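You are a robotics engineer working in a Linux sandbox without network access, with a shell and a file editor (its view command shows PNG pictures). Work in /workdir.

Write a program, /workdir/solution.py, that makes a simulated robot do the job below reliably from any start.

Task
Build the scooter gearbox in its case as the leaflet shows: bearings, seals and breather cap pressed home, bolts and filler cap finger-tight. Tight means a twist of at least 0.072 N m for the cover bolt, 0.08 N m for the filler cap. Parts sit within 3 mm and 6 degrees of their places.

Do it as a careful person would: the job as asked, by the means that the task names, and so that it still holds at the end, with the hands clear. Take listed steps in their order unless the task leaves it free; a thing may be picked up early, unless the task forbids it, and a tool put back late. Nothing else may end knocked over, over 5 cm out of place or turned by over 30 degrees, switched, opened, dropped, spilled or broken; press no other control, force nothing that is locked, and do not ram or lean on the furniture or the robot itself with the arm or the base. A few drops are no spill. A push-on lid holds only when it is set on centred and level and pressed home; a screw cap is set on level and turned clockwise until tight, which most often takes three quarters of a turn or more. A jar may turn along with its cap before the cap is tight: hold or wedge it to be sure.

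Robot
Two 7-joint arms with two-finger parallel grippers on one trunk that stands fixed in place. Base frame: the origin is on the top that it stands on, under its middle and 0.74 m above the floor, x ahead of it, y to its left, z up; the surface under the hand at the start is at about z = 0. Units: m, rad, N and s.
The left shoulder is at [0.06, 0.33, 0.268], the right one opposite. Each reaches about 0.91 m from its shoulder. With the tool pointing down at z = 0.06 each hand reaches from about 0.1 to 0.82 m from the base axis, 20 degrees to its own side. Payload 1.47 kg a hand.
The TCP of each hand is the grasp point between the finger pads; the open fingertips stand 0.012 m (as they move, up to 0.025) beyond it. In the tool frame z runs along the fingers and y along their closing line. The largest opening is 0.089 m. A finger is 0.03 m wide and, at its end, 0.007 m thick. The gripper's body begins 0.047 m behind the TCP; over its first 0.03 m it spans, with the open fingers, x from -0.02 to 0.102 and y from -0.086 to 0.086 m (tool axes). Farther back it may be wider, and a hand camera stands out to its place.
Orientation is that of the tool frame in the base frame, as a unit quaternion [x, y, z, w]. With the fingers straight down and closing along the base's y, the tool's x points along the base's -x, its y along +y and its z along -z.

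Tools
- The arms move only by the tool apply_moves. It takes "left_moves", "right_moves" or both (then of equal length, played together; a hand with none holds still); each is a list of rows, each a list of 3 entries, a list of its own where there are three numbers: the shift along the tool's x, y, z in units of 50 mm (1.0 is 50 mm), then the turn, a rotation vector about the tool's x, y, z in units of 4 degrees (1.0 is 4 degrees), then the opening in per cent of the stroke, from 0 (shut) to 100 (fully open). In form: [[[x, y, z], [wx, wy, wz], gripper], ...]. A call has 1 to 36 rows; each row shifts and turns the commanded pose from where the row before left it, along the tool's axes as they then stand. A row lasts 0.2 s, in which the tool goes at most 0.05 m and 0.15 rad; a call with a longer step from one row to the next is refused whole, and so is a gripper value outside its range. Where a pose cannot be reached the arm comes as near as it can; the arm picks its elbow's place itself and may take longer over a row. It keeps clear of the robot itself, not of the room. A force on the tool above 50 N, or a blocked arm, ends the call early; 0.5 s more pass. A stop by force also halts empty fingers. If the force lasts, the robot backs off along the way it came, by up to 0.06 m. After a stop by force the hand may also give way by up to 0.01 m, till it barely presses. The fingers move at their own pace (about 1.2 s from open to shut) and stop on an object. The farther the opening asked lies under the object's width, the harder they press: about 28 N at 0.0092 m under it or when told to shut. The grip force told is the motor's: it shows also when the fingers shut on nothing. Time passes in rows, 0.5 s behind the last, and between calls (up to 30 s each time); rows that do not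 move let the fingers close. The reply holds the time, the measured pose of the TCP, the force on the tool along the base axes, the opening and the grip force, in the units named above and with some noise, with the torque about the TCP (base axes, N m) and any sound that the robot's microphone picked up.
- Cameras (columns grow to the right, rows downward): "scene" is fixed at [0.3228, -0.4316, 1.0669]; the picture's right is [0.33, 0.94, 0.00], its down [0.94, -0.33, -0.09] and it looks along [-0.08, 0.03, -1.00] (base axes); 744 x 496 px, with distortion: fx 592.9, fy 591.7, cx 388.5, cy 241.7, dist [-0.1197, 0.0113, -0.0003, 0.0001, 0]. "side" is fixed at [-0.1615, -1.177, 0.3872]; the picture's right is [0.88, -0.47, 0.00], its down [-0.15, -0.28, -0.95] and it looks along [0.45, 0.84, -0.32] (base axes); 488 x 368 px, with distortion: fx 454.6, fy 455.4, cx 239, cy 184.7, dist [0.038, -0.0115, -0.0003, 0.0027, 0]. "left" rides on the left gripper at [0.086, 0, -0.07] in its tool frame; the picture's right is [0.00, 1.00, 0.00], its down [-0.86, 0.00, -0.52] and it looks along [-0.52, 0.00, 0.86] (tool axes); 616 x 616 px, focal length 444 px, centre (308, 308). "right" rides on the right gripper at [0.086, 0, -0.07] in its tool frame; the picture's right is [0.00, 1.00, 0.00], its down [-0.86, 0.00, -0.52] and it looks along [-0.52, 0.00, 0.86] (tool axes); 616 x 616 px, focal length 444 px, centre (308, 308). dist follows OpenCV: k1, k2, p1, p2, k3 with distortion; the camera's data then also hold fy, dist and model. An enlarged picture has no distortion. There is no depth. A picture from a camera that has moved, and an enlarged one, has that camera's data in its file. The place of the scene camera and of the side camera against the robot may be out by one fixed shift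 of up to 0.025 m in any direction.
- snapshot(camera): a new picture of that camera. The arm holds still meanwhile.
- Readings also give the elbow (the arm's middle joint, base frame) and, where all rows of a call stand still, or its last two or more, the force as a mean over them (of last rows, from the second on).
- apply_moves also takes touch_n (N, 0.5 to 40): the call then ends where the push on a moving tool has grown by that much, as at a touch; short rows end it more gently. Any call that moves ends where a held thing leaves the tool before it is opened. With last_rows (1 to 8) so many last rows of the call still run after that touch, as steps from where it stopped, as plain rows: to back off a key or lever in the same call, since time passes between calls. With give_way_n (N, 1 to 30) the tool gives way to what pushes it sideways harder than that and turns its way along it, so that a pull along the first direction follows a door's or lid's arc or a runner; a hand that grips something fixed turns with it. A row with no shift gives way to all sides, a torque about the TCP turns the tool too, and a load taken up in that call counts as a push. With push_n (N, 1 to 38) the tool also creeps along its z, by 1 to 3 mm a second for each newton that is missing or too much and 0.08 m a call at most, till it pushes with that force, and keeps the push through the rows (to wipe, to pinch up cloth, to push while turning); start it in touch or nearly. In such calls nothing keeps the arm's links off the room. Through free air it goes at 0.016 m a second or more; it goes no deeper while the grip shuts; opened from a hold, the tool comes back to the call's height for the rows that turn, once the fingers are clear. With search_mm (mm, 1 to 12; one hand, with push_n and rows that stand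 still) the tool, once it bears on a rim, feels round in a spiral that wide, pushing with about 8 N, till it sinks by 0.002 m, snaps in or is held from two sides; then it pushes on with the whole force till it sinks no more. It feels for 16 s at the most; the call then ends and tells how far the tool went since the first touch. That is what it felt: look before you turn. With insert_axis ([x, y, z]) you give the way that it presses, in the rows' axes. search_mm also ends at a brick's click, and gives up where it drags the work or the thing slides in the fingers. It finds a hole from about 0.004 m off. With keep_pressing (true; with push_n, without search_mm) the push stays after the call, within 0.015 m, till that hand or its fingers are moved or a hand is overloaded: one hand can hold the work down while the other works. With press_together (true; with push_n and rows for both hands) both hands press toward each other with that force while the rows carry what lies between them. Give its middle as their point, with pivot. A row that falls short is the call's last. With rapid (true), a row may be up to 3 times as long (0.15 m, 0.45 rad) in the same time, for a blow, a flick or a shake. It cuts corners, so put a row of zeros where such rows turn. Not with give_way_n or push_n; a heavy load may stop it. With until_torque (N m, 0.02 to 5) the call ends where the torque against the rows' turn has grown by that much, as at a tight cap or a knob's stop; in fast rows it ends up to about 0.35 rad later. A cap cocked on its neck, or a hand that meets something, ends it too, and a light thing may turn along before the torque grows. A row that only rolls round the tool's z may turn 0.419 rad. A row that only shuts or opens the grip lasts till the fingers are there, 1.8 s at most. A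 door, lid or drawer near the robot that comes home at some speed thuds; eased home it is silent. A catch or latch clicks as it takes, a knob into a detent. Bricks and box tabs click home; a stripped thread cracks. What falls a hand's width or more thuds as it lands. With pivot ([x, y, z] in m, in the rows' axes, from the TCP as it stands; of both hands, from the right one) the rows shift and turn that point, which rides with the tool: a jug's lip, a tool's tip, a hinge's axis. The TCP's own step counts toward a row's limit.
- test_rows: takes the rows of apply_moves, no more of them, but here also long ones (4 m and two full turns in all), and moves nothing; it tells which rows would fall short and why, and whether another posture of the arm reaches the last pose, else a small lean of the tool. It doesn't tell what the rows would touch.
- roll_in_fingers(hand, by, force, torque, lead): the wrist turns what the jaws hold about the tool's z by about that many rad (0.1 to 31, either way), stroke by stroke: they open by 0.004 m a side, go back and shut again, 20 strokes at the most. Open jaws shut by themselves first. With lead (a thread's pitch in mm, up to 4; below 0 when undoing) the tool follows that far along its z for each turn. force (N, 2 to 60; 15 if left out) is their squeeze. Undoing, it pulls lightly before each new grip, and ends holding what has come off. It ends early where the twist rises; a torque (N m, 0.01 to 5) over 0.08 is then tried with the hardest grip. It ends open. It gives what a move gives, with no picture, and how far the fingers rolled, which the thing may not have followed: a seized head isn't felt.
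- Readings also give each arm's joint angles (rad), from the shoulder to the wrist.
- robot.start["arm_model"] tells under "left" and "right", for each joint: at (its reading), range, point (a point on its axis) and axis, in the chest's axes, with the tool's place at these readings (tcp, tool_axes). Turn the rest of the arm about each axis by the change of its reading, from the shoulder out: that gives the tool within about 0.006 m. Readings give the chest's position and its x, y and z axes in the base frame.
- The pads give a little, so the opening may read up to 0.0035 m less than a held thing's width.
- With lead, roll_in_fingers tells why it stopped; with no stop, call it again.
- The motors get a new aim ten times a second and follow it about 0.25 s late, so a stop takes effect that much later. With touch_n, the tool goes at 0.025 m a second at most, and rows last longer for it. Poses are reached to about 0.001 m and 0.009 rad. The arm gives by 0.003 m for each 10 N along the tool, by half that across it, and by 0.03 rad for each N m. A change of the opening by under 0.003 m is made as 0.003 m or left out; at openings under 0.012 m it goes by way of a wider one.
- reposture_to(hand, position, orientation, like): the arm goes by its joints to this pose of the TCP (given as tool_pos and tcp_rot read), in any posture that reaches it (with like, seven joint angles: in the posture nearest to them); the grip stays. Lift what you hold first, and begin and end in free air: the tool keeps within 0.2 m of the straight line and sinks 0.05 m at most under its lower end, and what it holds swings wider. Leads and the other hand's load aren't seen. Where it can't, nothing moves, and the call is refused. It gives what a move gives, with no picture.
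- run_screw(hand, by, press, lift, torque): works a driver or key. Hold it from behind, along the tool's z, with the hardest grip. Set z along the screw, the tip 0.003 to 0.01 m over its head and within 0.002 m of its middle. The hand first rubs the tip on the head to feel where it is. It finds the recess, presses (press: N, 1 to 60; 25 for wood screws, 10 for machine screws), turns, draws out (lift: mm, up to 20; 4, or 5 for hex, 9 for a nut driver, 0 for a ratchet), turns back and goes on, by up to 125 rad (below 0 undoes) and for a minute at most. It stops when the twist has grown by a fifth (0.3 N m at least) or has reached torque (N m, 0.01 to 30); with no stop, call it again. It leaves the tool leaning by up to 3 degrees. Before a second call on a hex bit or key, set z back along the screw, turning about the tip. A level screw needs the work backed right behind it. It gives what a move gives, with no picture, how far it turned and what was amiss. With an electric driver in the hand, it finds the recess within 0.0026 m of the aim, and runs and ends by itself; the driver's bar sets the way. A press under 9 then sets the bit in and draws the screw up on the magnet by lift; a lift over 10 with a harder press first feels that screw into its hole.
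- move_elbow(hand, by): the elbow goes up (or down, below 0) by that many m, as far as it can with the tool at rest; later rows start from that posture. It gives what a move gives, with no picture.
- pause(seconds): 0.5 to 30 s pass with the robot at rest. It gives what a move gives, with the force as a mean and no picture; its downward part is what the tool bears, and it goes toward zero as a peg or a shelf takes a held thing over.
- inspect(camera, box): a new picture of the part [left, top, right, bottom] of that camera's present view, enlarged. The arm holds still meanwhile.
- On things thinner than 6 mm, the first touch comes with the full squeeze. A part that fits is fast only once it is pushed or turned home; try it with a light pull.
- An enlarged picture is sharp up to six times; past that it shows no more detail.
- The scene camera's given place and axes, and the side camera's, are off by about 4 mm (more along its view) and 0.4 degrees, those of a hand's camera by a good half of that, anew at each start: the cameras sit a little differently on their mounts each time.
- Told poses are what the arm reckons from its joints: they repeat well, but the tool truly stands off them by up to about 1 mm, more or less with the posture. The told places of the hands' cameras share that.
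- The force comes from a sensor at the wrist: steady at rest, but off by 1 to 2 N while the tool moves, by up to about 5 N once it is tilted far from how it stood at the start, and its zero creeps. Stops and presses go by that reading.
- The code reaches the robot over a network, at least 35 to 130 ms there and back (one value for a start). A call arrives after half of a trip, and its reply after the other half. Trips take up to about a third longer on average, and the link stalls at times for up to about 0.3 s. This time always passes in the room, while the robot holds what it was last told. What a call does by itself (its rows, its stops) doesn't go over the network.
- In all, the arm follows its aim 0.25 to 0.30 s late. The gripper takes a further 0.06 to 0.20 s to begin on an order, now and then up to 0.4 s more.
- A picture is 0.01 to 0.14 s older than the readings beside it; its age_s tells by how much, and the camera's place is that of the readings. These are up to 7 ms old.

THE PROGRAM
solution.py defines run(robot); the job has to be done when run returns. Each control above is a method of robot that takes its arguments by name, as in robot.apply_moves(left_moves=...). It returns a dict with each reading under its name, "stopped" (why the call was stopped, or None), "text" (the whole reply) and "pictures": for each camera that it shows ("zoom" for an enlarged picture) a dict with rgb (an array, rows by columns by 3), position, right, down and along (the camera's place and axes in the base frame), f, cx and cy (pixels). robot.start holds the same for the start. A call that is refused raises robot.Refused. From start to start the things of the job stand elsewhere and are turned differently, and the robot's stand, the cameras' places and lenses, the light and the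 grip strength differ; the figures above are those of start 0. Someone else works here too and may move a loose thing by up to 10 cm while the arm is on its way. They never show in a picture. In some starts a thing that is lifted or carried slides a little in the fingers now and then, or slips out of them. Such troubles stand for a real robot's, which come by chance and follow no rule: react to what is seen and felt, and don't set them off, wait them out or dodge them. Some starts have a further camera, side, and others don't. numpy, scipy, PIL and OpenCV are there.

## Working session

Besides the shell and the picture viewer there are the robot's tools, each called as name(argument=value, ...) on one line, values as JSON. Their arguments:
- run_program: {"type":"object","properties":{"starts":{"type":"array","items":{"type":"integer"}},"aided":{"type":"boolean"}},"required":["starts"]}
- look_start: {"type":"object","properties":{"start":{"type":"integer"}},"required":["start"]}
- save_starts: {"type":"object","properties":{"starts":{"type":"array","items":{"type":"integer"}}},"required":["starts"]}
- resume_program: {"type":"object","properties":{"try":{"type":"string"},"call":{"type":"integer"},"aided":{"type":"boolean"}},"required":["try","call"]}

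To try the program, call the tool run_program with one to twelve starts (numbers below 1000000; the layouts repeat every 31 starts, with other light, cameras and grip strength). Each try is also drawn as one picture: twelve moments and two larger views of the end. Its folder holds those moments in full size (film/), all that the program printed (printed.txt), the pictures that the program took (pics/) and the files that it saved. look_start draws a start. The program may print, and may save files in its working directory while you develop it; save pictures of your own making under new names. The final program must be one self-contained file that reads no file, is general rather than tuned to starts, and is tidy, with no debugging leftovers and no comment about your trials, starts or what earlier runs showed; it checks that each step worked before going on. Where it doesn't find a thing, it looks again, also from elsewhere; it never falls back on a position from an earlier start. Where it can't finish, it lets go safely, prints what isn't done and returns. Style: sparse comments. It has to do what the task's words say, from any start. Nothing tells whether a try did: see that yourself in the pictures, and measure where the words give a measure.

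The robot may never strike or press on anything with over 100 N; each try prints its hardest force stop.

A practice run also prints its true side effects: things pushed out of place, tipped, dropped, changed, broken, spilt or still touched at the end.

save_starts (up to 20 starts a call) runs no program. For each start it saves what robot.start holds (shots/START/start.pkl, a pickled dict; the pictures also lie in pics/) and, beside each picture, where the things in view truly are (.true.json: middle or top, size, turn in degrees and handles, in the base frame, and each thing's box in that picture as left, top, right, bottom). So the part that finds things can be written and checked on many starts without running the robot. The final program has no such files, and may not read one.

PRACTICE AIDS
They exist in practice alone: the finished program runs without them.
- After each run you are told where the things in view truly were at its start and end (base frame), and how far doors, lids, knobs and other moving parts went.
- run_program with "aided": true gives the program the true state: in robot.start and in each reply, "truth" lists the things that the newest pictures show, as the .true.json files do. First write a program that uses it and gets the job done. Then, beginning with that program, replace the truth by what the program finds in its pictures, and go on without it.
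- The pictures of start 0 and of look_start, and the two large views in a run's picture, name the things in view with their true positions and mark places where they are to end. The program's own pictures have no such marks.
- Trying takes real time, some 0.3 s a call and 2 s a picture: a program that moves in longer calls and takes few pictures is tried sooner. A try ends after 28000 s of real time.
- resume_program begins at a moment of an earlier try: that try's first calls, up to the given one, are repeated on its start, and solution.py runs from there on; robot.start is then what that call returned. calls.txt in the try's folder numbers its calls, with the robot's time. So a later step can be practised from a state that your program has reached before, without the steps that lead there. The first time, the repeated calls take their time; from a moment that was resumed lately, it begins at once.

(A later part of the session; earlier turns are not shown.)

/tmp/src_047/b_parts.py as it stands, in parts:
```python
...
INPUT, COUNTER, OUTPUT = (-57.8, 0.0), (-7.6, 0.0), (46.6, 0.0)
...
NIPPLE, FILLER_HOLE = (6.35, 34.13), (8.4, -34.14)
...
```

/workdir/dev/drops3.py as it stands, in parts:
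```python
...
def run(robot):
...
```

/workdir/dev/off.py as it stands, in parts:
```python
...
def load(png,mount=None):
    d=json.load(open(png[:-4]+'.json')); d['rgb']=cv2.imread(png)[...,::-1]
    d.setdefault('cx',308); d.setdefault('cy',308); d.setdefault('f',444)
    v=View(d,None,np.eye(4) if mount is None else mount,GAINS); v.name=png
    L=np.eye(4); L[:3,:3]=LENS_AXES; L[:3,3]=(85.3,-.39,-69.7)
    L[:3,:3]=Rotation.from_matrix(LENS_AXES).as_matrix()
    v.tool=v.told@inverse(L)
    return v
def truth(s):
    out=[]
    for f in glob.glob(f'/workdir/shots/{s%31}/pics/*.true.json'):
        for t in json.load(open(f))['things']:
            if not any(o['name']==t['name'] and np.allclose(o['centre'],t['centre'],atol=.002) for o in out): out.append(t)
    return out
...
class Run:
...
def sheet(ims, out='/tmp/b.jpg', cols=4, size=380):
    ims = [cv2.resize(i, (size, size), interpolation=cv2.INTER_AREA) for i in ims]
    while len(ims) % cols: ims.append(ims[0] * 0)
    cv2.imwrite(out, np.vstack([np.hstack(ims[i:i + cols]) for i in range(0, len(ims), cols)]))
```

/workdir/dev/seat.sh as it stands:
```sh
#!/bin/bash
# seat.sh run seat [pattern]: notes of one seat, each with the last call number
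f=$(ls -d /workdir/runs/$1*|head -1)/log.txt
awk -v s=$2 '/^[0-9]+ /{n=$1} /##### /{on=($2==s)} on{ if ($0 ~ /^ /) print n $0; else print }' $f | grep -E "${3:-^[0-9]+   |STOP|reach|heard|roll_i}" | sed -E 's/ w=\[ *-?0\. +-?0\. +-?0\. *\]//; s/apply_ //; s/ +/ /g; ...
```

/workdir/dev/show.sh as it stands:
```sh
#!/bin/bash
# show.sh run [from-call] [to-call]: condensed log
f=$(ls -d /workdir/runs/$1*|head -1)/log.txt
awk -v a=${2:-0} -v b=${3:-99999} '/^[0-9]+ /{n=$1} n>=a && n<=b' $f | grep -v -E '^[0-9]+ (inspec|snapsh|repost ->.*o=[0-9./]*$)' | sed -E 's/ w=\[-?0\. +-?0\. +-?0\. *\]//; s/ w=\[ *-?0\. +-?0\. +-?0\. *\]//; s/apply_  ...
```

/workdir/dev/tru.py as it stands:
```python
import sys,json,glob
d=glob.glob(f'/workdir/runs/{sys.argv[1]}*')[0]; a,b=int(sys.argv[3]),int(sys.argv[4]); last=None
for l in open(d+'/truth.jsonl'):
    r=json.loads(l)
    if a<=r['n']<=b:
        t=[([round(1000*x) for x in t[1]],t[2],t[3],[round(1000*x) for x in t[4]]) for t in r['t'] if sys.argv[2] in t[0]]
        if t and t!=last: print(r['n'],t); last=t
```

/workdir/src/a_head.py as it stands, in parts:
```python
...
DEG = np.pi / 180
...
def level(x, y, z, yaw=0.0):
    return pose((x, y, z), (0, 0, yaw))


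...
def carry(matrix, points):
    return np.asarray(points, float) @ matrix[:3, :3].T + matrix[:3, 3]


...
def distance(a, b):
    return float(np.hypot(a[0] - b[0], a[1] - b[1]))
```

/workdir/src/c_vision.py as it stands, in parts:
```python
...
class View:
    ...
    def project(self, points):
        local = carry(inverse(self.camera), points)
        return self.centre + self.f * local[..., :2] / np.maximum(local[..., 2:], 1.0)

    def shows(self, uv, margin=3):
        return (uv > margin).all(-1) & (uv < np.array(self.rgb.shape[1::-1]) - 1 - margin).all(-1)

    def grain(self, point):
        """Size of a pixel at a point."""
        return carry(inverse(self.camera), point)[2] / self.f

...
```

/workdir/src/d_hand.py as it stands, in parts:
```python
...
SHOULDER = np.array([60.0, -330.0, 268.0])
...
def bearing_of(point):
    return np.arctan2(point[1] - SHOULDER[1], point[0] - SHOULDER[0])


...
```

```bash
cd /workdir && W=330 dev/show.sh 051_start650 1495 1522; echo; W=330 dev/show.sh 051_start700 1216 1226; echo; W=200 dev/show.sh 051_start666 1353 1402 | grep -E "^ |STOP"
```

```text
1495 r1 d=[0. 0. 0.] g=12.5 -> t=2055 p=[ 191.2 -427.5 185.4] yaw=86.2 tilt=[ 1. -0.2] F=[-0.3 0.6 0.6] T=[-0.13 -0.07 0.02] o=12.9/0
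===== s11 at call 1495
 ##### 11 cover None
 found [ 127.24 -162.58 3. ] 0.00
 usual 15 0.00
1496 r1 d=[ 0. -0.5 -24.7] g=48.2 -> t=2057 p=[ 191.4 -427.6 210.5] yaw=86.2 tilt=[ 1. -0.] F=[-0.2 0.6 0.2] T=[-0.13 -0.05 0.02] o=47.9/0
1497 r2 d=[ 28. -43.4 0.8] g=48.2 -> t=2058 p=[ 233.3 -458.3 210.1] yaw=86.4 tilt=[ 0.9 -0.1] F=[-0.3 0.7 0.4] T=[-0.14 -0.06 0.02] o=47.9/0
1499 r3 d=[ 0. 0. 69.8] g=48.2 -> t=2063 p=[ 127.5 -104.8 139.9] yaw=-0.2 tilt=[-0.2 0.1] F=[0.1 0.3 0.2] T=[-0.09 0. 0.03] o=47.9/0
 look cover [-0.14 -0.4 -0.8 ] -0.80 0.07 0.99
1501 r7 d=[ 0.1 -0.4 95.8] w=[0. 0. 0.1] g=48.2 touch_n=5 -> t=2067 p=[ 127.2 -105. 55.1] yaw=-0.1 tilt=[-0.2 0.2] F=[-0.2 0.4 0.5] T=[-0.1 -0.05 0.02] o=47.9/0 || right hand out of reach, approached as far as the arm can: row 7 (row 7: joint 1 at its end (1 is at the shoulder); short by 0.011 m and 0.0 rad)
 TROUBLE the arm cannot reach there
1502 r7 d=[ 0.1 0. -30. ] g=48.2 -> t=2069 p=[ 127.9 -104.6 85.6] yaw=-0.2 tilt=[-0.1 0.3] F=[0.1 0.4 0.3] T=[-0.09 -0.02 0.03] o=47.9/0
1503 r4 d=[ 0.5 0.5 -124.9] g=48.2 -> t=2071 p=[ 127.3 -106. 210.3] yaw=-0.1 tilt=[-0.1 0.3] F=[-0.1 0.5 0.2] T=[-0.12 -0.03 0.02] o=47.9/0
1507 r2 d=[0. 0. 0.] g=48.2 -> t=2083 p=[ 129.8 -679.8 260.1] yaw=-0.1 tilt=[-14.9 -0.1] F=[0.1 0.1 0.3] T=[-0.05 -0.01 0.03] o=47.9/0
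1511 r2 d=[0. 0. 0.] g=48.2 -> t=2086 p=[ 285.2 -690.1 260.3] yaw=-0.2 tilt=[-14.8 -0.1] F=[-0.1 0.5 0.3] T=[-0.09 -0.06 0.03] o=47.9/0
1515 r2 d=[0. 0. 0.] g=48.2 -> t=2090 p=[ 440.1 -670.1 260. ] yaw=-0.3 tilt=[-14.8 0. ] F=[-0.1 0.2 0.4] T=[-0.07 -0.05 0.02] o=47.9/0
1519 r2 d=[0. 0. 0.] g=48.2 -> t=2095 p=[ 438.7 -402.7 259.9] yaw=14.8 tilt=[-14.5 -3.8] F=[-0.3 0.1 0.4] T=[-0.04 -0.08 0.02] o=47.9/0

1216 r1 d=[0. 0. 0.] g=12.4 -> t=1728 p=[ 190.3 -427. 185.5] yaw=85.9 tilt=[-0.1 -0.1] F=[ 0.2 0.2 -0.5] T=[-0.02 0.07 0.01] o=12.0/0
===== s11 at call 1216
 ##### 11 cover None
 found [ 141.25 -153.52 3. ] 0.00
 usual 15 0.00
1217 r1 d=[ 0. 0.1 -24.7] g=48.2 -> t=1730 p=[ 190.5 -426.8 210.6] yaw=85.9 tilt=[-0.1 -0.1] F=[ 0.1 0.4 -0.6] T=[-0.05 0.04 0.03] o=47.9/0
1218 r2 d=[ 28.5 -44.8 -0.1] g=48.2 -> t=1731 p=[ 233.7 -458.7 210.2] yaw=85.9 tilt=[-0.3 0. ] F=[ 0.3 0.4 -0.4] T=[-0.05 0.08 0.03] o=47.9/0
1220 r3 d=[ 0. 0. 69.8] g=48.2 -> t=1736 p=[137.7 -96.3 140.4] yaw=4.2 tilt=[ 0.1 -0.1] F=[ 0.3 0.1 -0.8] T=[-0.03 0.06 0.03] o=47.9/0
 look cover [-1.58 1.33 -0.48] -0.48 0.10 1.00
1222 r7 d=[ 1.6 1.4 95.5] w=[ 0. 0. -0.1] g=48.2 touch_n=5 -> t=1740 p=[136.1 -94.6 60.6] yaw=4.1 tilt=[-0. 0.6] F=[ 0.3 0.1 -0.6] T=[-0.01 0.06 0.04] o=47.9/0 || right hand out of reach, approached as far as the arm can: row 7 (row 7: joint 1 at its end (1 is at the shoulder); short by 0.016 m and 0.017 rad)
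 TROUBLE the arm cannot reach there
1223 r7 d=[ -0. 0. -30.] g=48.2 -> t=1742 p=[136.6 -95.3 90.8] yaw=4.1 tilt=[-0. 0.6] F=[ 0.2 0.3 -0.8] T=[-0.03 0.05 0.01] o=47.9/0
1224 r3 d=[ -0. 1.2 -119.4] g=48.2 -> t=1744 p=[137. -96.4 210.4] yaw=4.1 tilt=[-0. 0.7] F=[ 0.2 0.4 -0.6] T=[-0.04 0.06 0.04] o=47.9/0

 ##### 11 cover None
 found [ 192.55 -147.55 3. ] 0.00
 usual 15 0.00
 look cover [-2.26 -2.83 -0.9 ] -0.90 0.27 1.00
 grip 36.00 [ 0.22 -0.51 -0.2 ] [-0.3 0.1 1.1]
 ref [ 0.15 -57.28 25.7 ] [ 0.07 -57.83 25.69] [ 0.33 -57.91 25.2 ] [ 0.34 -0.02] 0.65 0.69
 carry 147.36 0.00
 hold [ 0.07 -57.83 25.69] [-0.01 0.03 0.09] -0.04 [ 0.34 -0.13] 0.67
 locate [-0.59 -0.88 -1.01] -0.19 0.35
 hold [ 0.32 -57.88 25.29] [ 0. -0. 0.01] -0.01 [ 0.33 -0.15] 0.67
 locate [-0.78 -0.76 -0.76] -0.16 0.35
 lined [0.15 0.18 0.39]
 fed 40.09 [ 0. -0.3 -0.3]
 fed 28.19 [-0.1 -0.2 -0.2]
 fed 0.79 [-1.5 -1.4 9.8]
 sight cover [-0.64 0.29 0.47] [-0.08 -0.17] 0.90
 ##### 12 bolt 19
 found [ 399.96 -666.85 18. ] 0.00
 usual 14.22 0.00
```

```bash
cd /workdir && cat dev/x_body.py; grep -E "q=" runs/049_start619/log.txt | sed -E 's/ w=\[[^]]*\]//; s/ F=.* o=/ o=/; s/ +/ /g' | cut -c1-200 | head -30; python - <<'E'
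exec(open('/workdir/dev/off.py').read())
for s in range(31):
    T=truth(s); c=[t for t in T if 'gearbox cover' in t['name']][0]; cs=[t for t in T if 'case' in t['name'] and 'gasket' not in t['name']]
    p=level(*(1000*np.array(c['centre'])),c['yaw']*DEG)
    o=[]
    for b in (INPUT,OUTPUT,NIPPLE):
        q=carry(p,(*b,0)); o.append('r=%3d b=%2d'%(distance(q,SHOULDER),bearing_of(q)/DEG))
    print(s,np.round(p[:2,3]),c['yaw'],cs[0]['centre'][0] if cs else None,' | '.join(o))
E
```

```text
def run(robot):
    f = begin(robot); hand = f.hand; JOINTS.append(1)
    left = Hand(hand.robot, 'left'); left.rise_to(390); left.line(upright(320,170,400,-20*DEG))
    hand.asked = 54
    for yaw in (0, 30, -30, 60, 180, 150, 210, 240):
        tool = upright(127.3, -209.3, 140, yaw*DEG)
        try:
            f.bench.go_over(tool, True)
            r = robot.test_rows(right_moves=[[[0,0,.2],[0,0,0],61]]*11)
            print(yaw, hand.reading('joint angles'), r['text'][:170].replace('\n', ' '))
        except Trouble as e: print(yaw, 'T', e)
1 apply_ l4 d=[ -0.3 0. -147.6] g=88.8 -> t=1 p=[ 68.2 -730.5 300.7] yaw=-0.0 tilt=[ 0. -0.1] o=88.8/0 q=[-1.52 -0.27 -0.02 2.11 -0. 1.3 1.6 ]
2 apply_ l7 d=[169.8 179. -10.2] g=88.8 -> t=4 p=[ 68.1 -730.5 300.7] yaw=-0.0 tilt=[0. 0.] o=88.8/0 q=[-1.52 -0.26 -0.02 2.11 -0. 1.3 1.6 ]
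3 repost -> t=6 p=[ 259.7 -429.6 249.8] yaw=89.9 tilt=[ 0.2 -0. ] o=88.8/0 q=[-0.47 -0.93 0.01 2.69 0.01 1.38 1.1 ]
4 repost -> t=8 p=[ 441.2 -397.1 391.8] yaw=110.9 tilt=[43.1 16.7] o=88.8/0 q=[-0.18 -0.84 -0.18 2.6 0.69 0.73 0.47]
5 repost -> t=9 p=[ 480.1 -515. 451.7] yaw=107.6 tilt=[55.9 -2.5] o=88.8/0 q=[ 0.11 -0.75 -0.39 2.52 1.38 0.07 -0.17]
6 repost -> t=11 p=[ 407.9 -562.6 320.1] yaw=80.7 tilt=[ 40.1 -20.7] o=88.8/0 q=[ 0.4 -0.66 -0.57 2.44 2.04 -0.6 -0.78]
7 repost -> t=12 p=[ 259.8 -429.8 250.3] yaw=90.0 tilt=[ 0.1 -0.2] o=88.8/0 q=[ 0.7 -0.58 -0.77 2.35 2.73 -1.26 -1.41]
8 repost -> t=17 p=[ 164.9 -141.6 209.8] yaw=0.2 tilt=[ 0. -0.3] o=88.8/0 q=[ 2.22 -0.56 -0.8 2.46 2.7 -1.14 1.7 ]
9 apply_ r2 d=[ 37.4 -67.1 0. ] g=54.0 -> t=18 p=[ 128.2 -207.6 210.2] yaw=0.1 tilt=[0.1 0.2] o=54.0/0 q=[ 2.07 -0.82 -0.52 2.68 2.75 -1.23 1.83]
10 apply_ r3 d=[ 0. 0. 70.] g=54.0 -> t=19 p=[ 128.3 -207.5 139.6] yaw=0.2 tilt=[ 0. -0.1] o=54.0/0 q=[ 2.08 -0.72 -0.62 2.82 2.66 -0.99 1.85]
11 apply_ r2 d=[ 0. 0. -70.] g=54.0 -> t=20 p=[ 128.5 -207.5 209.5] yaw=0.2 tilt=[-0. 0.1] o=54.0/0 q=[ 2.08 -0.82 -0.52 2.68 2.75 -1.23 1.83]
12 apply_ r2 d=[-37.4 67.1 0. ] g=54.0 -> t=21 p=[ 165.9 -139.9 210.5] yaw=0.2 tilt=[-0.1 -0.2] o=54.0/0 q=[ 2.23 -0.56 -0.81 2.45 2.7 -1.15 1.7 ]
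13 repost -> t=22 p=[ 164.6 -142.1 210.1] yaw=29.9 tilt=[0. 0.] o=54.0/0 q=[ 2.09 -0.5 -0.72 2.45 2.78 -1.11 1.07]
14 apply_ r2 d=[ 65.9 -39.4 0. ] g=54.0 -> t=23 p=[ 134.8 -195.9 209.8] yaw=29.9 tilt=[0.2 0.2] o=54.0/0 q=[ 1.96 -0.72 -0.5 2.63 2.79 -1.18 1.18] || right hand out of reach, approached as far as the 
15 apply_ r2 d=[-52.7 31.6 0.3] g=54.0 -> t=24 p=[ 165.1 -141.4 210. ] yaw=29.9 tilt=[ 0. -0.1] o=54.0/0 q=[ 2.09 -0.5 -0.73 2.44 2.78 -1.11 1.07]
16 repost -> t=26 p=[ 165.2 -141.9 209.8] yaw=-30.0 tilt=[0. 0.1] o=54.0/0 q=[ 2.06 -0.49 -0.71 2.45 2.79 -1.1 2.1 ]
17 apply_ r2 d=[ -1.1 -76.8 0. ] g=54.0 -> t=28 p=[ 134.8 -196. 209.8] yaw=-29.9 tilt=[0.2 0.2] o=54.0/0 q=[ 1.96 -0.72 -0.5 2.63 2.79 -1.18 2.22] || right hand out of reach, approached as far as the 
18 apply_ r2 d=[ 0.8 61.5 0.3] g=54.0 -> t=28 p=[ 165.6 -141.6 209.5] yaw=-29.9 tilt=[ 0.1 -0.1] o=54.0/0 q=[ 2.07 -0.49 -0.72 2.44 2.79 -1.11 2.09]
19 repost -> t=31 p=[ 164.6 -142.3 209.8] yaw=60.2 tilt=[-0.2 0.1] o=54.0/0 q=[ 2.18 -0.55 -0.78 2.46 2.73 -1.13 0.61]
20 apply_ r2 d=[76.8 -1.1 0. ] g=54.0 -> t=32 p=[ 147.5 -173.9 209.6] yaw=60.1 tilt=[-0.2 0. ] o=54.0/0 q=[ 2.09 -0.66 -0.63 2.57 2.74 -1.17 0.68] || right hand out of reach, approached as far as the 
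21 apply_ r1 d=[-36. 0.4 -0. ] g=54.0 -> t=33 p=[ 165.9 -142. 209.9] yaw=60.0 tilt=[ 0.1 -0.1] o=54.0/0 q=[ 2.18 -0.55 -0.78 2.45 2.73 -1.13 0.62]
22 repost -> t=36 p=[ 164.9 -141.8 210. ] yaw=180.0 tilt=[-0.1 0.1] o=54.0/0 q=[ 2.14 -0.53 -0.75 2.45 2.75 -1.12 -1.51]
23 apply_ r2 d=[-37.4 67.1 0. ] g=54.0 -> t=37 p=[ 127.8 -209.5 210. ] yaw=179.9 tilt=[0. 0.3] o=54.0/0 q=[ 1.99 -0.79 -0.48 2.68 2.78 -1.22 -1.37]
24 apply_ r3 d=[ 0. 0. 70.] g=54.0 -> t=38 p=[ 127.6 -209.5 140.4] yaw=-180.0 tilt=[-0.1 -0. ] o=54.0/0 q=[ 1.99 -0.69 -0.57 2.82 2.71 -0.97 -1.36]
25 apply_ r2 d=[ 0. 0. -70.] g=54.0 -> t=39 p=[ 127.3 -209.6 209.6] yaw=179.9 tilt=[-0.1 0.2] o=54.0/0 q=[ 2. -0.8 -0.48 2.68 2.78 -1.22 -1.37]
26 apply_ r2 d=[ 37.4 -67.1 0. ] g=54.0 -> t=40 p=[ 165.4 -142. 209.8] yaw=-180.0 tilt=[-0.2 -0.1] o=54.0/0 q=[ 2.13 -0.52 -0.76 2.45 2.76 -1.12 -1.52]
27 repost -> t=41 p=[ 165.3 -142. 209.7] yaw=149.9 tilt=[-0.1 0.1] o=54.0/0 q=[ 2.12 -0.52 -0.75 2.45 2.76 -1.12 -1. ]
28 apply_ r2 d=[ 1.1 76.8 0. ] g=54.0 -> t=42 p=[ 134.7 -196.2 209.9] yaw=150.0 tilt=[0.1 0.2] o=54.0/0 q=[ 2. -0.73 -0.52 2.64 2.77 -1.19 -0.88] || right hand out of reach, approached as far as the a
29 apply_ r2 d=[ -0.9 -61.8 0.2] g=54.0 -> t=43 p=[ 165.7 -141.1 209.6] yaw=150.0 tilt=[-0.1 -0.1] o=54.0/0 q=[ 2.13 -0.52 -0.76 2.45 2.76 -1.12 -1. ]
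30 repost -> t=45 p=[ 164.6 -142. 210.1] yaw=-150.0 tilt=[-0.1 0.1] o=54.0/0 q=[ 2.16 -0.54 -0.76 2.45 2.74 -1.13 -2.02]
0 [ 176. -138.] -68.0 None r=263 b=68 | r=199 b=48 | r=249 b=52
1 [ 222. -161.] -56.0 None r=252 b=59 | r=228 b=34 | r=266 b=43
2 [ 231. -172.] -77.0 None r=266 b=53 | r=213 b=31 | r=260 b=37
3 [ 156. -135.] -108.0 None r=274 b=65 | r=171 b=61 | r=218 b=54
4 [ 170. -163.] -99.0 None r=253 b=62 | r=158 b=49 | r=210 b=47
5 [ 180. -164.] -93.0 None r=255 b=61 | r=167 b=45 | r=220 b=45
6 [ 227. -181.] -81.0 None r=259 b=52 | r=202 b=30 | r=250 b=36
7 [ 122. -148.] -91.0 None r=247 b=75 | r=148 b=65 | r=199 b=61
8 [ 150. -144.] -99.0 None r=262 b=67 | r=162 b=59 | r=213 b=54
9 [ 174. -143.] -54.0 None r=247 b=71 | r=205 b=46 | r=248 b=54
10 [ 211. -195.] -79.0 None r=237 b=53 | r=183 b=29 | r=229 b=36
11 [ 234. -186.] -96.0 None r=270 b=48 | r=195 b=30 | r=246 b=32
12 [ 144. -160.] -79.0 None r=238 b=72 | r=155 b=53 | r=207 b=55
13 [ 220. -184.] -99.0 None r=264 b=50 | r=182 b=33 | r=234 b=34
14 [ 184. -140.] -65.0 None r=262 b=67 | r=206 b=45 | r=253 b=51
15 [ 190. -151.] -89.0 None r=269 b=61 | r=186 b=45 | r=238 b=46
16 [ 190. -146.] -70.0 None r=262 b=65 | r=202 b=43 | r=250 b=49
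17 [ 136. -153.] -101.0 None r=249 b=69 | r=147 b=62 | r=196 b=56
18 [ 138. -153.] -86.0 None r=246 b=72 | r=153 b=58 | r=206 b=56
19 [ 199. -141.] -104.0 None r=288 b=58 | r=192 b=48 | r=244 b=45
20 [ 213. -134.] -99.0 None r=300 b=57 | r=209 b=45 | r=261 b=44
21 [ 220. -135.] -125.0 None r=309 b=51 | r=205 b=49 | r=250 b=42
22 [ 227. -177.] -79.0 None r=261 b=53 | r=206 b=31 | r=253 b=37
23 [ 201. -139.] -76.0 None r=277 b=62 | r=210 b=43 | r=261 b=47
24 [ 228. -167.] -110.0 None r=287 b=49 | r=193 b=38 | r=245 b=36
25 [ 207. -137.] -101.0 None r=295 b=57 | r=201 b=46 | r=254 b=45
26 [ 175. -173.] -87.0 None r=242 b=62 | r=161 b=43 | r=213 b=45
27 [ 187. -166.] -74.0 None r=246 b=63 | r=183 b=40 | r=232 b=46
28 [ 189. -144.] -65.0 None r=260 b=66 | r=206 b=44 | r=253 b=50
29 [ 177. -158.] -103.0 None r=262 b=60 | r=165 b=49 | r=217 b=46
30 [ 126. -164.] -90.0 None r=233 b=73 | r=136 b=61 | r=188 b=57
```

```bash
cd /workdir && W=150 dev/seat.sh 051_start666 0 | grep -v -E "sighting|lined" | sed -n 5,48p; python dev/tru.py 051_start666 "small ball" 0 300 | cut -c1-150 | head -20
```

```text
62 grip 31.60 [0.08 -0.13 0.49] [-0.1 -0.1 0.2]
63 ref [-0.01 -0.11 19.51] [-0.1 -0.08 19.51] [-0.05 -0.08 19.45] [0.21 -0.07] 0.98 0.98
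65 DROPPED [123.22 -570.97 53.91]
66 TROUBLE the part slipped out of the fingers
81 second [123.69 -571.98 7.77] 0.90 1.66
89 second [124.66 -570.59 6.6 ] 0.89 3.27
89 found [124.66 -570.59 5.85] 3.27
89 usual 15 3.27
94 look small bearing [-0.55 1.12 -0.19] 0.65 1.65 0.85
97 grip 31.20 [0.08 -0. 0.03] [0. 0. 0.6]
98 ref [-0.16 0.02 19.05] [-0.11 -0.07 19.06] [-0.88 -0.08 19.93] [-0.06 -0.08] 0.88 0.91
99 carry 108.76 0.00
101 hold [-0.11 -0.07 19.06] [0.01 -0.01 0.01] -0.01 [-0.09 -0.08] 0.80
102 locate [-0.96 -0.2 0.4 ] -0.12 0.58
104 hold [-0.1 -0.08 19.06] [0. -0. 0.] -0.00 [-0.05 -0.04] 0.92
105 locate [-0.85 -0.02 0.09] -0.11 0.51
115 fed 8.37 [-1.5 1.5 6.3]
118 hold [-0.1 -0.08 19.06] [0.15 -0.01 -0.11] -0.03 [3.14 -0.19] 0.83
122 fed 8.17 [-1.9 2. 7.8]
125 hold [-0.08 -0.09 19.08] [0.3 -0.01 -0.26] -0.03 [6.13 -0.28] 0.88
133 fed 5.82 [-2. -0.2 11.1]
136 hold [-0.05 -0.1 19.11] [0.26 -0. -0.3 ] 0.02 [5.9 -0.3] 0.92
140 fed 7.84 [-1.8 1.7 6.8]
143 hold [-0.07 -0.1 19.09] [0.29 -0.01 -0.35] 0.03 [6.24 -0.56] 0.90
149 fed 5.76 [-1.2 -0.6 9.4]
152 hold [-0.09 -0.11 19.07] [0.4 0. -0.37] -0.03 [6.94 -0.51] 0.90
156 fed 8.58 [-1.4 0.9 8.1]
159 hold [-0.07 -0.11 19.09] [0.41 0. -0.41] -0.01 [7.47 -0.48] 0.89
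163 fed 8.09 [-1.6 0.2 7.4]
166 hold [-0.06 -0.11 19.1 ] [0.27 0.01 -0.53] 0.17 [5.27 -0.74] 0.94
172 fed 8.62 [-2.4 0.9 8.9]
175 hold [-0.19 -0.1 18.98] [0.42 -0. -0.44] 0.00 [5.56 -0.75] 0.91
181 fed 8.62 [-0.2 0.3 7. ]
184 hold [-0.19 -0.1 18.98] [0.4 -0.01 -0.45] 0.02 [5.43 -0.64] 0.90
188 fed 8.43 [-1. 1.1 7.5]
191 hold [-0.2 -0.12 18.96] [0.47 0. -0.48] -0.00 [5.9 -0.58] 0.89
195 fed 8.44 [-2.4 1. 8.9]
198 hold [-0.2 -0.11 18.96] [0.46 0.02 -0.52] 0.03 [5.71 -0.68] 0.90
198 TROUBLE the small bearing does not go into its seat
199 carry 111.70 52.94
201 hold [-0.22 -0.1 18.94] [0.47 0.01 -0.48] 0.00 [5.66 -0.7 ] 0.96
229 fed 0.23 [-0.8 2.5 10.6]
234 found [123.22 -570.97 4.89] 0.05
234 usual 15 0.05
5 [([123, -571, 5], -79.0, 0, [0, 10])]
63 [([123, -572, 5], -79.0, 0, [0, 10])]
73 [([123, -571, 5], -76.0, 0, [0, 10])]
101 [([241, -374, 84], -39.0, 1, [78, 89])]
104 [([240, -374, 33], -39.0, 0, [28, 38])]
118 [([240, -374, 33], -39.0, 3, [27, 39])]
136 [([240, -373, 33], -39.0, 0, [28, 38])]
143 [([240, -373, 34], -39.0, 1, [29, 39])]
152 [([240, -373, 33], -39.0, 0, [28, 38])]
159 [([241, -375, 33], -39.0, 0, [28, 38])]
166 [([241, -372, 33], -39.0, 2, [27, 39])]
175 [([243, -375, 34], -39.0, 0, [29, 39])]
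184 [([239, -372, 34], -39.0, 0, [29, 39])]
191 [([239, -374, 33], -39.0, 0, [28, 39])]
198 [([242, -372, 33], -39.0, 0, [28, 39])]
201 [([123, -572, 35], -98.0, 0, [30, 40])]
237 [([124, -570, 5], -98.0, 0, [0, 10])]
244 [([241, -372, 85], -39.0, 0, [80, 90])]
245 [([241, -372, 85], -39.0, 0, [80, 91])]
247 [([240, -373, 35], -39.0, 0, [30, 40])]
```

```bash
cd /workdir && W=150 dev/seat.sh 051_start666 10 | grep -v -E "sighting|lined" | head -24; python dev/tru.py 051_start666 "gasket" 1125 1353 | cut -c1-150 | head -8;python dev/tru.py 051_start666 "dowel" 1125 1353 | cut -c1-150 | head -3; echo;  W=190 dev/seat.sh 051_start715 10 | grep -v -E "sighting|lined" | head -14; python dev/tru.py 051_start715 "gasket" 0 1700 | cut -c1-150 | head -20
```

```text
1125 ##### 10 gasket None
1125 found [432.16 -155.27 12.6 ] 0.00
1125 usual 15 0.00
1130 look gasket [-3.35 0.11 -0.76] -0.76 0.27 0.96
1133 grip 6.40 [-0.48 0.12 -0.17] [-1. -0.1 0.8]
1134 ref [0.22 -49.9 19.53] [0.53 -49.35 19.52] [0.66 -49.34 19.22] [0.13 -0.24] 0.67 0.69
1135 carry 240.43 104.00
1137 wide 0.38 0.56
1137 hold [0.53 -49.35 19.52] [0.71 -0.08 -2.59] 1.19 [3.15 -0.78] 0.56
1138 locate [-0.99 -0.28 -0.53] 0.01 0.54
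1140 hold [1.37 -49.42 16.63] [-0.11 0.04 -0.04] 0.10 [3.12 -0.81] 0.57
1141 locate [-0.42 -0.34 -0.2 ] -0.01 0.41
1151 fed 7.68 [-1.3 0.1 6.7]
1154 hold [1.26 -49.38 16.59] [0.12 0.01 -0. ] -0.07 [3.1 -0.87] 0.57
1164 fed 7.89 [-1. 0.4 6.7]
1167 wide 0.56 0.56
1167 hold [1.37 -49.37 16.58] [-0.07 -0.01 0.02] 0.03 [3.11 -0.85] 0.56
1172 fed 8.63 [0.7 -2.5 2.2]
1175 wide 0.57 0.56
1175 hold [1.3 -49.38 16.6 ] [-0.02 0. -0.41] 0.28 [3. -0.42] 0.57
1186 fed 9.41 [-1. 0.7 2.8]
1189 wide 0.55 0.49
1189 hold [1.28 -49.37 16.2 ] [-0.05 -0. -0. ] 0.03 [2.95 -0.33] 0.55
1198 fed 8.52 [0. -0.3 2.2]
1130 [([428, -157, 13], -89.0, 0, [12, 14])]
1134 [([427, -157, 13], -90.0, 0, [12, 14])]
1137 [([238, -432, 121], -90.0, 3, [115, 126])]
1140 [([238, -431, 80], -90.0, 0, [79, 81])]
1154 [([238, -431, 81], -90.0, 0, [80, 82])]
1167 [([238, -431, 80], -90.0, 0, [78, 81])]
1175 [([238, -430, 81], -90.0, 1, [79, 83])]
1189 [([239, -431, 80], -90.0, 0, [78, 81])]
1130 [([179, -475, 65], -70.0, 0, [56, 74]), ([298, -413, 65], 152.0, 180, [56, 74])]
1201 [([179, -475, 65], -70.0, 0, [56, 74]), ([298, -413, 65], 152.0, 179, [56, 74])]

1428 ##### 10 gasket None
1428 found [433.75 -49.98 12.6 ] 0.00
1428 usual 15 0.00
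1437 look gasket [-0.07 -0.31 -5.58] -5.58 6.20 0.97
1439 r7 d=[-0.3 0. 17. ] g=18.3 touch_n=5 -> t=1905 p=[402.1 -9.7 26.6] yaw=37.5 tilt=[3. -5.4] F=[0.2 0. 1.8] T=[-0.07 0.07 0.01] o=18.0/0 STOP row 6: touch
1439 TROUBLE the fingers met something beside the gasket
1472 missing [] [1.07 1. 0.93]
1472 found [434.06 -49.83 12.6 ] 0.00
1472 usual 15 0.00
1478 look gasket [-0.34 -0.37 -5.97] -5.97 6.11 0.97
1480 r7 d=[-0.2 0. 17. ] g=18.3 touch_n=5 -> t=1980 p=[402.7 -9.2 26.7] yaw=37.7 tilt=[3.1 -5.1] F=[-0.3 0.3 1.8] T=[-0.1 0.01 0.01] o=18.0/0 STOP row 6: touch
1480 TROUBLE the fingers met something beside the gasket
1491 second [433.72 -49.78 5.81] 0.75 5.89
1498 second [434.16 -50.03 7.1 ] 0.79 6.07
5 [([425, -152, 13], -99.0, 0, [12, 14])]
461 [([432, -50, 7], -139.0, 6, [-3, 17])]
```

```bash
cd /workdir && W=210 dev/seat.sh 051_start666 12 "^[0-9]+   (odd|usual|found|grip|TROU|rest|DROP)|STOP|reach" | head -14; python dev/tru.py 051_start666 "bolt" 1420 1470 | cut -c1-250 | head -3; echo; W=210 dev/seat.sh 051_start715 12 "^[0-9]+   (odd|usual|found|grip|TROU|rest|DROP)|STOP|reach" | head -20; python dev/tru.py 051_start715 "bolt" 1790 2200 | grep -o "(\[19[0-9], -19[^)]*)" | uniq;  echo; W=210 dev/seat.sh 051_start715 14 "^[0-9]+   (odd|usual|found|grip|TROU|rest|DROP)|STOP|reach" | head -24; python dev/tru.py 051_start715 "bolt" 2290 2700 | grep -o "(\[17[0-9], -5[^)]*)" | uniq
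```

```text
1402 found [399.96 -666.85 18. ] 0.00
1402 usual 14.22 0.00
1410 grip 12.80 [-0.05 0.19 0.85] [-0.4 -0.1 0.8]
1414 DROPPED [317.34 -384.67 171.08]
1415 TROUBLE the part slipped out of the fingers
1439 found [349.09 -398.88 8.18] 74.95
1439 usual -208.47 74.95
1439 odd -9.83 (array([0.14, -0.81, -0.57]), np.float64(0.0))
1442 r3 d=[-26.9 0. 19.1] g=21.0 touch_n=5 -> t=1886 p=[338.5 -382.2 64.1] yaw=93.3 tilt=[8.1 -46.5] F=[-0.5 -0.4 -0.3] T=[-0.02 -0.07 0.06] o=20.8/0 STOP row 3: touch
1442 TROUBLE the fingers met something beside the bolt
1465 found [349.37 -398.85 7.96] 75.78
1465 usual -213.39 75.78
1465 odd -9.44 (array([0.19, -0.82, -0.54]), np.float64(1.2074182697257333e-06))
1468 r3 d=[-27. 0. 19.] g=21.0 touch_n=5 -> t=1938 p=[327.2 -375.6 73.8] yaw=90.0 tilt=[10.9 -46.8] F=[-0.5 -0.3 0.3] T=[0.04 -0.06 0.05] o=20.8/0 STOP row 2: touch
1422 [([349, -400, 7], 179.0, 79, [-8, 22]), ([403, -702, 18], -87.0, 0, [0, 36]), ([405, -738, 18], -87.0, 0, [0, 36]), ([407, -774, 18], -87.0, 0, [0, 36])]

1765 found [492.73 -610.49 18. ] 0.00
1765 usual 6.00 0.00
1774 grip 12.90 [-0.12 -0.23 0.29] [-0.2 1.5 0.6]
1778 DROPPED [255.59 -342.75 182.53]
1779 TROUBLE the part slipped out of the fingers
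2068 found [199.01 -193.08 7.97] 75.71
2068 usual -212.90 75.71
2068 odd 6 (array([0.19, -0.8 , -0.56]), np.float64(0.0))
2074 grip 16.50 [-0.16 -0.02 -0.17] [0.5 1.7 1.3]
2074 TROUBLE the fingers missed the bolt
2163 found [198.81 -193.44 7.86] 76.15
2163 usual -215.52 76.15
2163 odd 6 (array([0.17, -0.7 , -0.69]), np.float64(0.0))
2169 grip 14.40 [0.05 -0.14 1.19] [0.4 1.8 4.9]
2170 rest [492.67 -611.43 36.11] 0.00 0.00 [0.5 -0. -0.87]
([199, -193, 7], 17.0, 79, [-6, 20])

2264 found [478.99 -681.72 18. ] 0.00
2264 usual 8.07 0.00
2271 grip 13.20 [0.33 -0.18 0.63] [0.4 1.2 0.6]
2275 DROPPED [245.04 -518.24 182.88]
2276 TROUBLE the part slipped out of the fingers
2313 found [171.87 -537.76 8.17] 74.98
2313 usual -208.36 74.98
2313 odd 4.45 (array([-0.36, -0.22, -0.91]), np.float64(1.2074182697257333e-06))
2317 r8 d=[-7.8 0. 16.8] g=21.0 touch_n=5 -> t=3314 p=[197.4 -522.8 35.3] yaw=31.5 tilt=[-20.5 -12.6] F=[0. 1.3 1.7] T=[-0.16 -0.02 0.09] o=21.3/0 STOP row 7: touch
2317 TROUBLE the fingers met something beside the bolt
2337 found [172.46 -537.49 8.43] 74.03
2337 usual -202.69 74.03
2337 odd 6 (array([0.23, 0.14, -0.96]), np.float64(89.99999999999999))
2342 grip 16.80 [0.17 0.51 0.76] [0.3 1.4 0.8]
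2342 TROUBLE the fingers missed the bolt
2619 found [172.8 -538.87 7.74] 76.58
2619 usual -218.07 76.58
2619 odd 6 (array([0.2 , 0.11, -0.97]), np.float64(89.99999999999999))
2624 grip 16.80 [-0.6 -0.02 0.2 ] [0.2 1.2 1.1]
2624 TROUBLE the fingers missed the bolt
([172, -538, 7], -62.0, 79, [-7, 21])
([173, -538, 7], -62.0, 79, [-6, 21])
([173, -539, 7], -62.0, 79, [-6, 20])
```

```bash
cd /workdir && cat > dev/lost.py <<'E'
"""crops round a true spot in the hunt's pictures"""
exec(open('/workdir/dev/off.py').read())
def crops(run,a,b,p,half=45,count=4):
    r=Run(run); out=[]
    for n in sorted(r.pic):
        if a<=n<=b:
            v=load(r.pic[n],r.mount); uv=v.project(np.array(p,float))
            if v.shows(uv,40):
                h=half/v.grain(np.array(p,float)); M=np.array([[190/h,0,190-190/h*uv[0]],[0,190/h,190-190/h*uv[1]]])
                if out and np.allclose(v.camera,last,atol=1): continue
                last=v.camera
                im=cv2.warpAffine(v.rgb[...,::-1],M,(380,380),flags=cv2.INTER_CUBIC); cv2.putText(im,f'{run[-3:]} {n}',(5,20),0,.6,(0,255,255),2); out.append(im)
                if len(out)==count: break
    return out+[np.zeros((380,380,3),np.uint8)]*(count-len(out))
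E
python - <<'E'
exec(open('/workdir/dev/lost.py').read())
ims=crops('051_start666',405,820,(361,-519,18),70,2)+crops('051_start700',100,517,(267,-540,26),45,2)+crops('051_start700',700,1020,(434,-540,19),70,2)+crops('051_start650',520,930,(240,-477,54),70,1)+crops('051_start715',890,1290,(290,-423,45),70,1)+crops('051_start650',1010,1420,(268,-372,30),45,1)+crops('051_start666',1415,1600,(349,-400,7),60,1)+crops('051_start715',3175,3400,(312,-408,78),50,1)+crops('051_start715',460,870,(352,-149,10),70,1)
sheet(ims)
E
python dev/tru.py 051_start700 "output shaft" 586 1020 | cut -c1-150; python dev/tru.py 051_start666 "output shaft" 395 820| cut -c1-150;  python dev/tru.py 051_start700 "medium" 87 520| cut -c1-150; python dev/tru.py 051_start666 "bolt" 1660 2070 | grep -o -E "\(\[(29|30|40)[0-9], -(5|71)[^)]*\)" | uniq
```

```text
590 [([432, -504, 52], -84.0, 0, [6, 98])]
603 [([391, -550, 11], 62.0, 93, [-8, 29])]
973 [([78, -579, 11], -83.0, 93, [-8, 29])]
399 [([414, -514, 52], -74.0, 0, [6, 98])]
412 [([366, -517, 19], -97.0, 105, [-9, 47])]
92 [([68, -662, 6], -88.0, 0, [0, 11])]
96 [([68, -663, 6], -88.0, 0, [0, 11])]
107 [([267, -540, 26], -179.0, 90, [4, 47])]
([298, -532, 26], -53.0, 2, [8, 44])
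([406, -715, 24], 140.0, 61, [6, 43])
([406, -715, 24], 134.0, 61, [6, 42])
([407, -715, 24], 133.0, 61, [6, 42])
([407, -715, 24], 132.0, 61, [6, 42])
```

View /tmp/b.jpg

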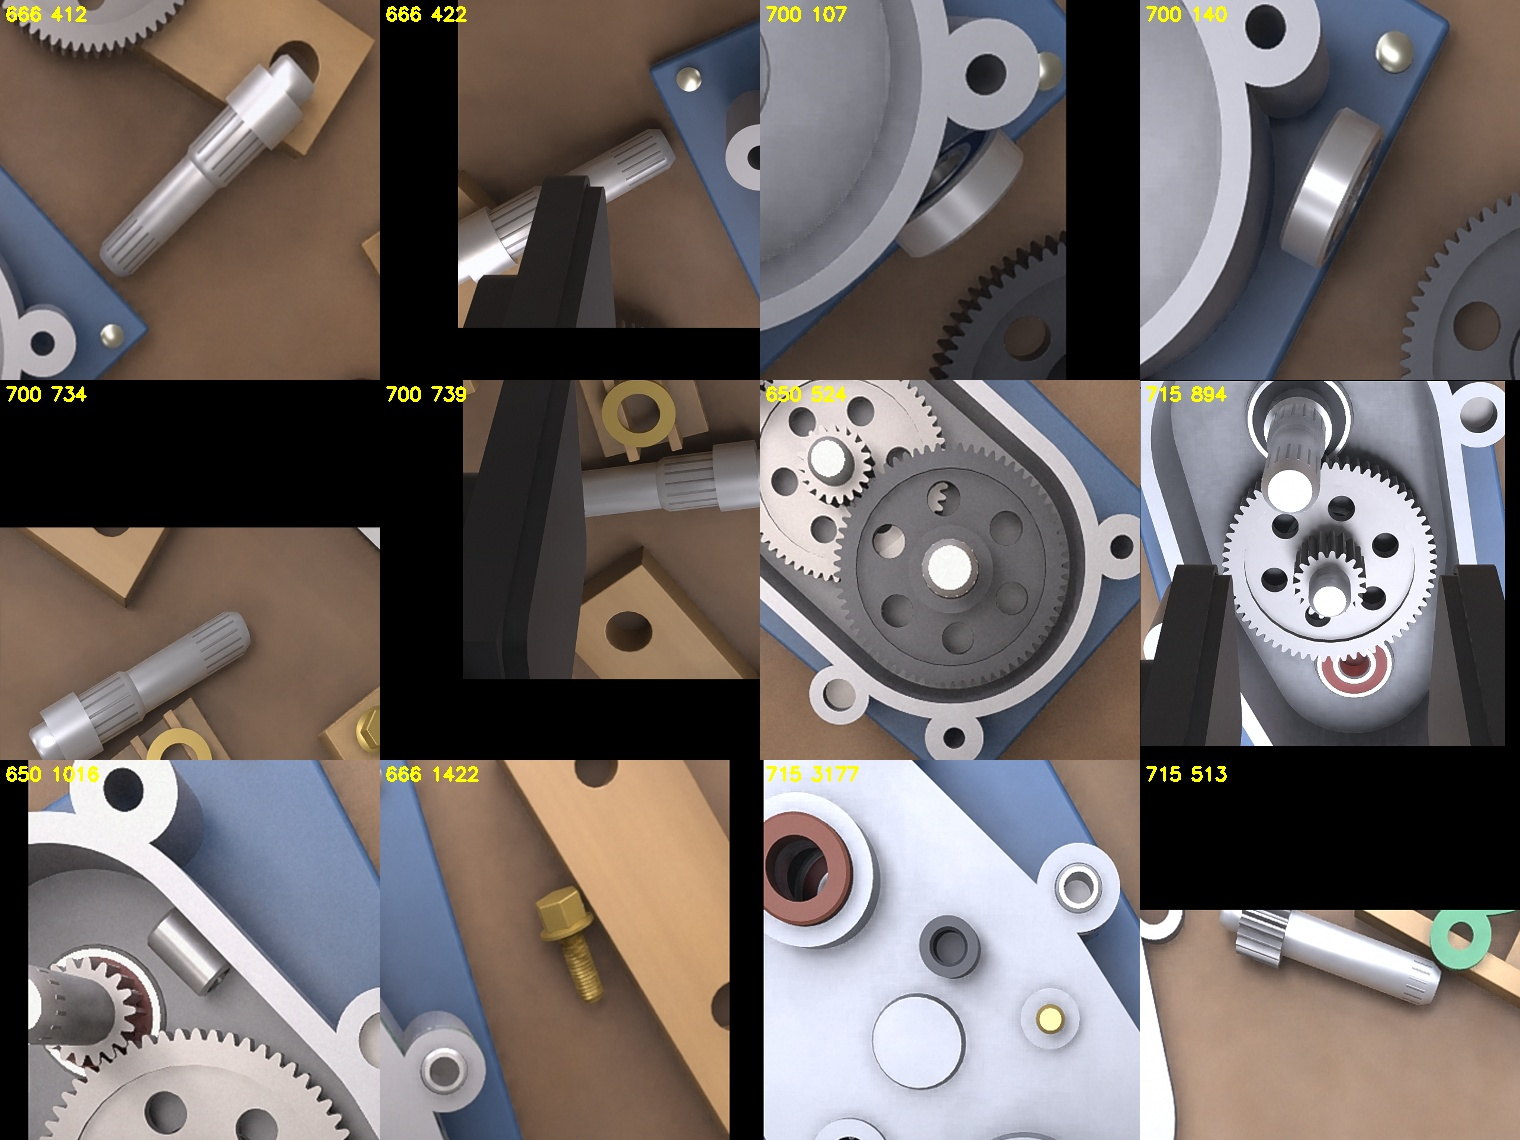

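```bash
cd /workdir && W=150 dev/seat.sh 051_start666 3 | sed -n 8,30p; echo; W=150 dev/seat.sh 051_start700 3 | grep -v -E "sighting.* 0\.[0-3][0-9]/[0-9]+ .*/.*/" | sed -n 8,40p; echo;  W=150 dev/seat.sh 051_start715 4 | grep -v -E "sighting.* 0\.[0-3][0-9]/[0-9]+ .*/.*/" | sed -n 8,40p
```

```text
406 DROPPED [342.08 -506.57 167.67]
407 TROUBLE the part slipped out of the fingers
413 sighting [238.37 -477.61 12. ] 0.51/13 0.42/165 0.25/32
414 sighting [300.17 -403.92 36. ] 0.44/178 0.27/154 0.26/15
415 sighting [283.53 -522.77 12. ] 0.42/30 0.35/5 0.30/155
416 sighting [385.74 -518.02 12. ] 0.50/3 0.47/32 0.45/165
417 sighting [366.72 -460.97 80. ] 0.34/35 0.29/137 0.25/134
420 second [183.82 -467.2 15.62] 0.23 33.76
421 second [300.72 -395.08 8.38] 0.22 16.03
422 second [287.58 -520.22 24.2 ] 0.27 4.58
425 second [230.19 -472.48 -13.21] 0.31 164.20
426 second [301.62 -405.14 39.43] 0.15 13.99
427 second [337.47 -518.92 -2.08] 0.27 30.61
431 sighting [242.46 -477.61 12. ] 0.61/166 0.46/14 0.30/13
432 sighting [175.91 -465.72 36. ] 0.32/31 0.30/165 0.29/24
433 sighting [192.55 -522.77 12. ] 0.31/163 0.31/150 0.26/168
434 sighting [285.25 -506.13 80. ] 0.41/155 0.36/13 0.33/157
435 sighting [199.68 -408.68 58. ] 0.33/134 0.31/156 0.31/17
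436 sighting [225.82 -444.33 80. ] 0.44/165 0.43/15 0.33/165
439 second [246.02 -474.37 -6. ] 0.24 166.61
440 second [237.02 -484.16 65.12] 0.18 12.42
443 second [241.48 -476.47 24.17] 0.22 12.85
444 second [280.2 -478.51 88.26] 0.21 155.45

597 DROPPED [275.74 -488.71 167.84]
598 TROUBLE the part slipped out of the fingers
604 sighting [240. -476.6 52. ] 0.73/0 0.51/177 0.33/145
606 sighting [289.92 -521.76 52. ] 0.47/17 0.41/167 0.33/18
611 second [240.02 -476.74 27.74] 0.23 1.28
612 second [269.89 -538.25 39.16] 0.21 16.61
615 second [240.41 -476.8 28.98] 0.24 1.03
616 second [273.14 -541.79 16.93] 0.26 18.21
622 sighting [179.92 -462.34 12. ] 0.46/164 0.41/164 0.26/10
625 sighting [229.83 -481.35 58. ] 0.60/164 0.41/12 0.27/154
628 second [182.63 -456.91 -5.29] 0.19 163.09
629 second [231.53 -483.41 50.98] 0.21 12.24
632 second [188.54 -485.89 32.45] 0.22 163.30
633 second [206.49 -522.83 55.8 ] 0.21 153.40
637 sighting [187.71 -512.91 36. ] 0.40/135 0.31/167 0.30/169
638 sighting [292.29 -512.91 36. ] 0.52/16 0.51/35 0.29/60
639 sighting [266.15 -536.68 12. ] 0.51/15 0.49/164 0.47/165
640 sighting [152.05 -681.68 80. ] 0.42/18 0.31/126 0.28/76
644 second [186.13 -496.68 47.13] 0.24 137.29
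645 second [238.33 -472.16 9.66] 0.20 17.33
646 second [264.18 -539.64 28.14] 0.23 15.62
647 second [158.87 -676.34 92.77] 0.00 20.04
650 second [186.97 -511.76 23.13] 0.30 167.78
651 second [248.51 -538.69 47.71] 0.18 59.54
652 second [276.54 -542.95 8.22] 0.16 2.82
653 second [183.4 -656.51 84.44] 0.00 38.67
659 sighting [244.75 -459.3 80. ] 0.61/163 0.47/13 0.28/43
660 sighting [242.38 -416.52 58. ] 0.53/16 0.39/48 0.27/166
662 sighting [185.33 -459.3 12. ] 0.44/15 0.43/167 0.37/41
665 second [207.38 -410.4 93.79] 0.30 41.71
668 second [246.83 -465.85 64.31] 0.18 13.17
672 sighting [295.33 -405.29 36. ] 0.52/162 0.30/168 0.26/142
673 sighting [276.31 -526.52 12. ] 0.41/167 0.33/42 0.31/134

456 DROPPED [396.64 -340.18 206.78]
457 TROUBLE the part slipped out of the fingers
463 sighting [325.93 -339.79 56.5 ] 0.50/4 0.40/168 0.38/147
464 sighting [349.2 -413.85 56.5 ] 0.55/169 0.37/16 0.36/28
469 second [324.01 -340.3 25.67] 0.29 2.77
470 second [302.83 -424.74 106.65] 0.30 30.04
473 second [326.98 -339.68 44.98] 0.31 0.36
474 second [347.63 -416.5 44.64] 0.18 168.07
478 sighting [334.43 -337.67 10.5 ] 0.41/167 0.38/22 0.32/167
479 sighting [209.58 -263.61 10.5 ] 0.43/170 0.38/19 0.20/13
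486 second [328.88 -340. 46.02] 0.23 168.80
487 second [211.66 -264.39 -7.69] 0.21 170.80
490 second [323.3 -336.09 34.39] 0.35 166.76
491 second [200.14 -249.47 -65.13] 0.08 169.84
495 sighting [273.02 -479.41 56.5 ] 0.40/34 0.39/34 0.38/152
496 sighting [332.27 -528.08 10.5 ] 0.43/166 0.38/33 0.36/132
497 sighting [285.72 -449.79 10.5 ] 0.42/17 0.40/12 0.24/137
498 sighting [273.02 -530.2 10.5 ] 0.45/15 0.32/31 0.32/25
500 sighting [332.27 -377.84 10.5 ] 0.51/166 0.41/12 0.35/165
503 second [240.49 -457.44 34.51] 0.26 32.53
504 second [334.71 -526.29 29.11] 0.26 165.72
505 second [350.5 -409.51 42.2 ] 0.28 12.10
508 second [259.58 -461.37 88.65] 0.10 152.18
509 second [308.93 -530.09 39.78] 0.23 129.06
510 second [349.88 -410.43 45.71] 0.21 12.02
515 sighting [378.83 -157.84 10.5 ] 0.67/95 0.56/30 0.54/137
516 sighting [298.42 -246.72 10.5 ] 0.44/166 0.24/30 0.21/8
520 second [350.8 -148.5 10.62] 0.36 95.28
521 second [293.63 -247.33 9.32] 0.25 6.69
524 second [351.31 -148.44 10.77] 0.62 91.57
525 second [290.15 -248. -23.72] 0.26 167.30
529 sighting [364. -152.67 47. ] 0.69/96 0.58/122 0.49/148
530 sighting [294.17 -139.97 47. ] 0.58/132 0.51/13 0.48/58
```

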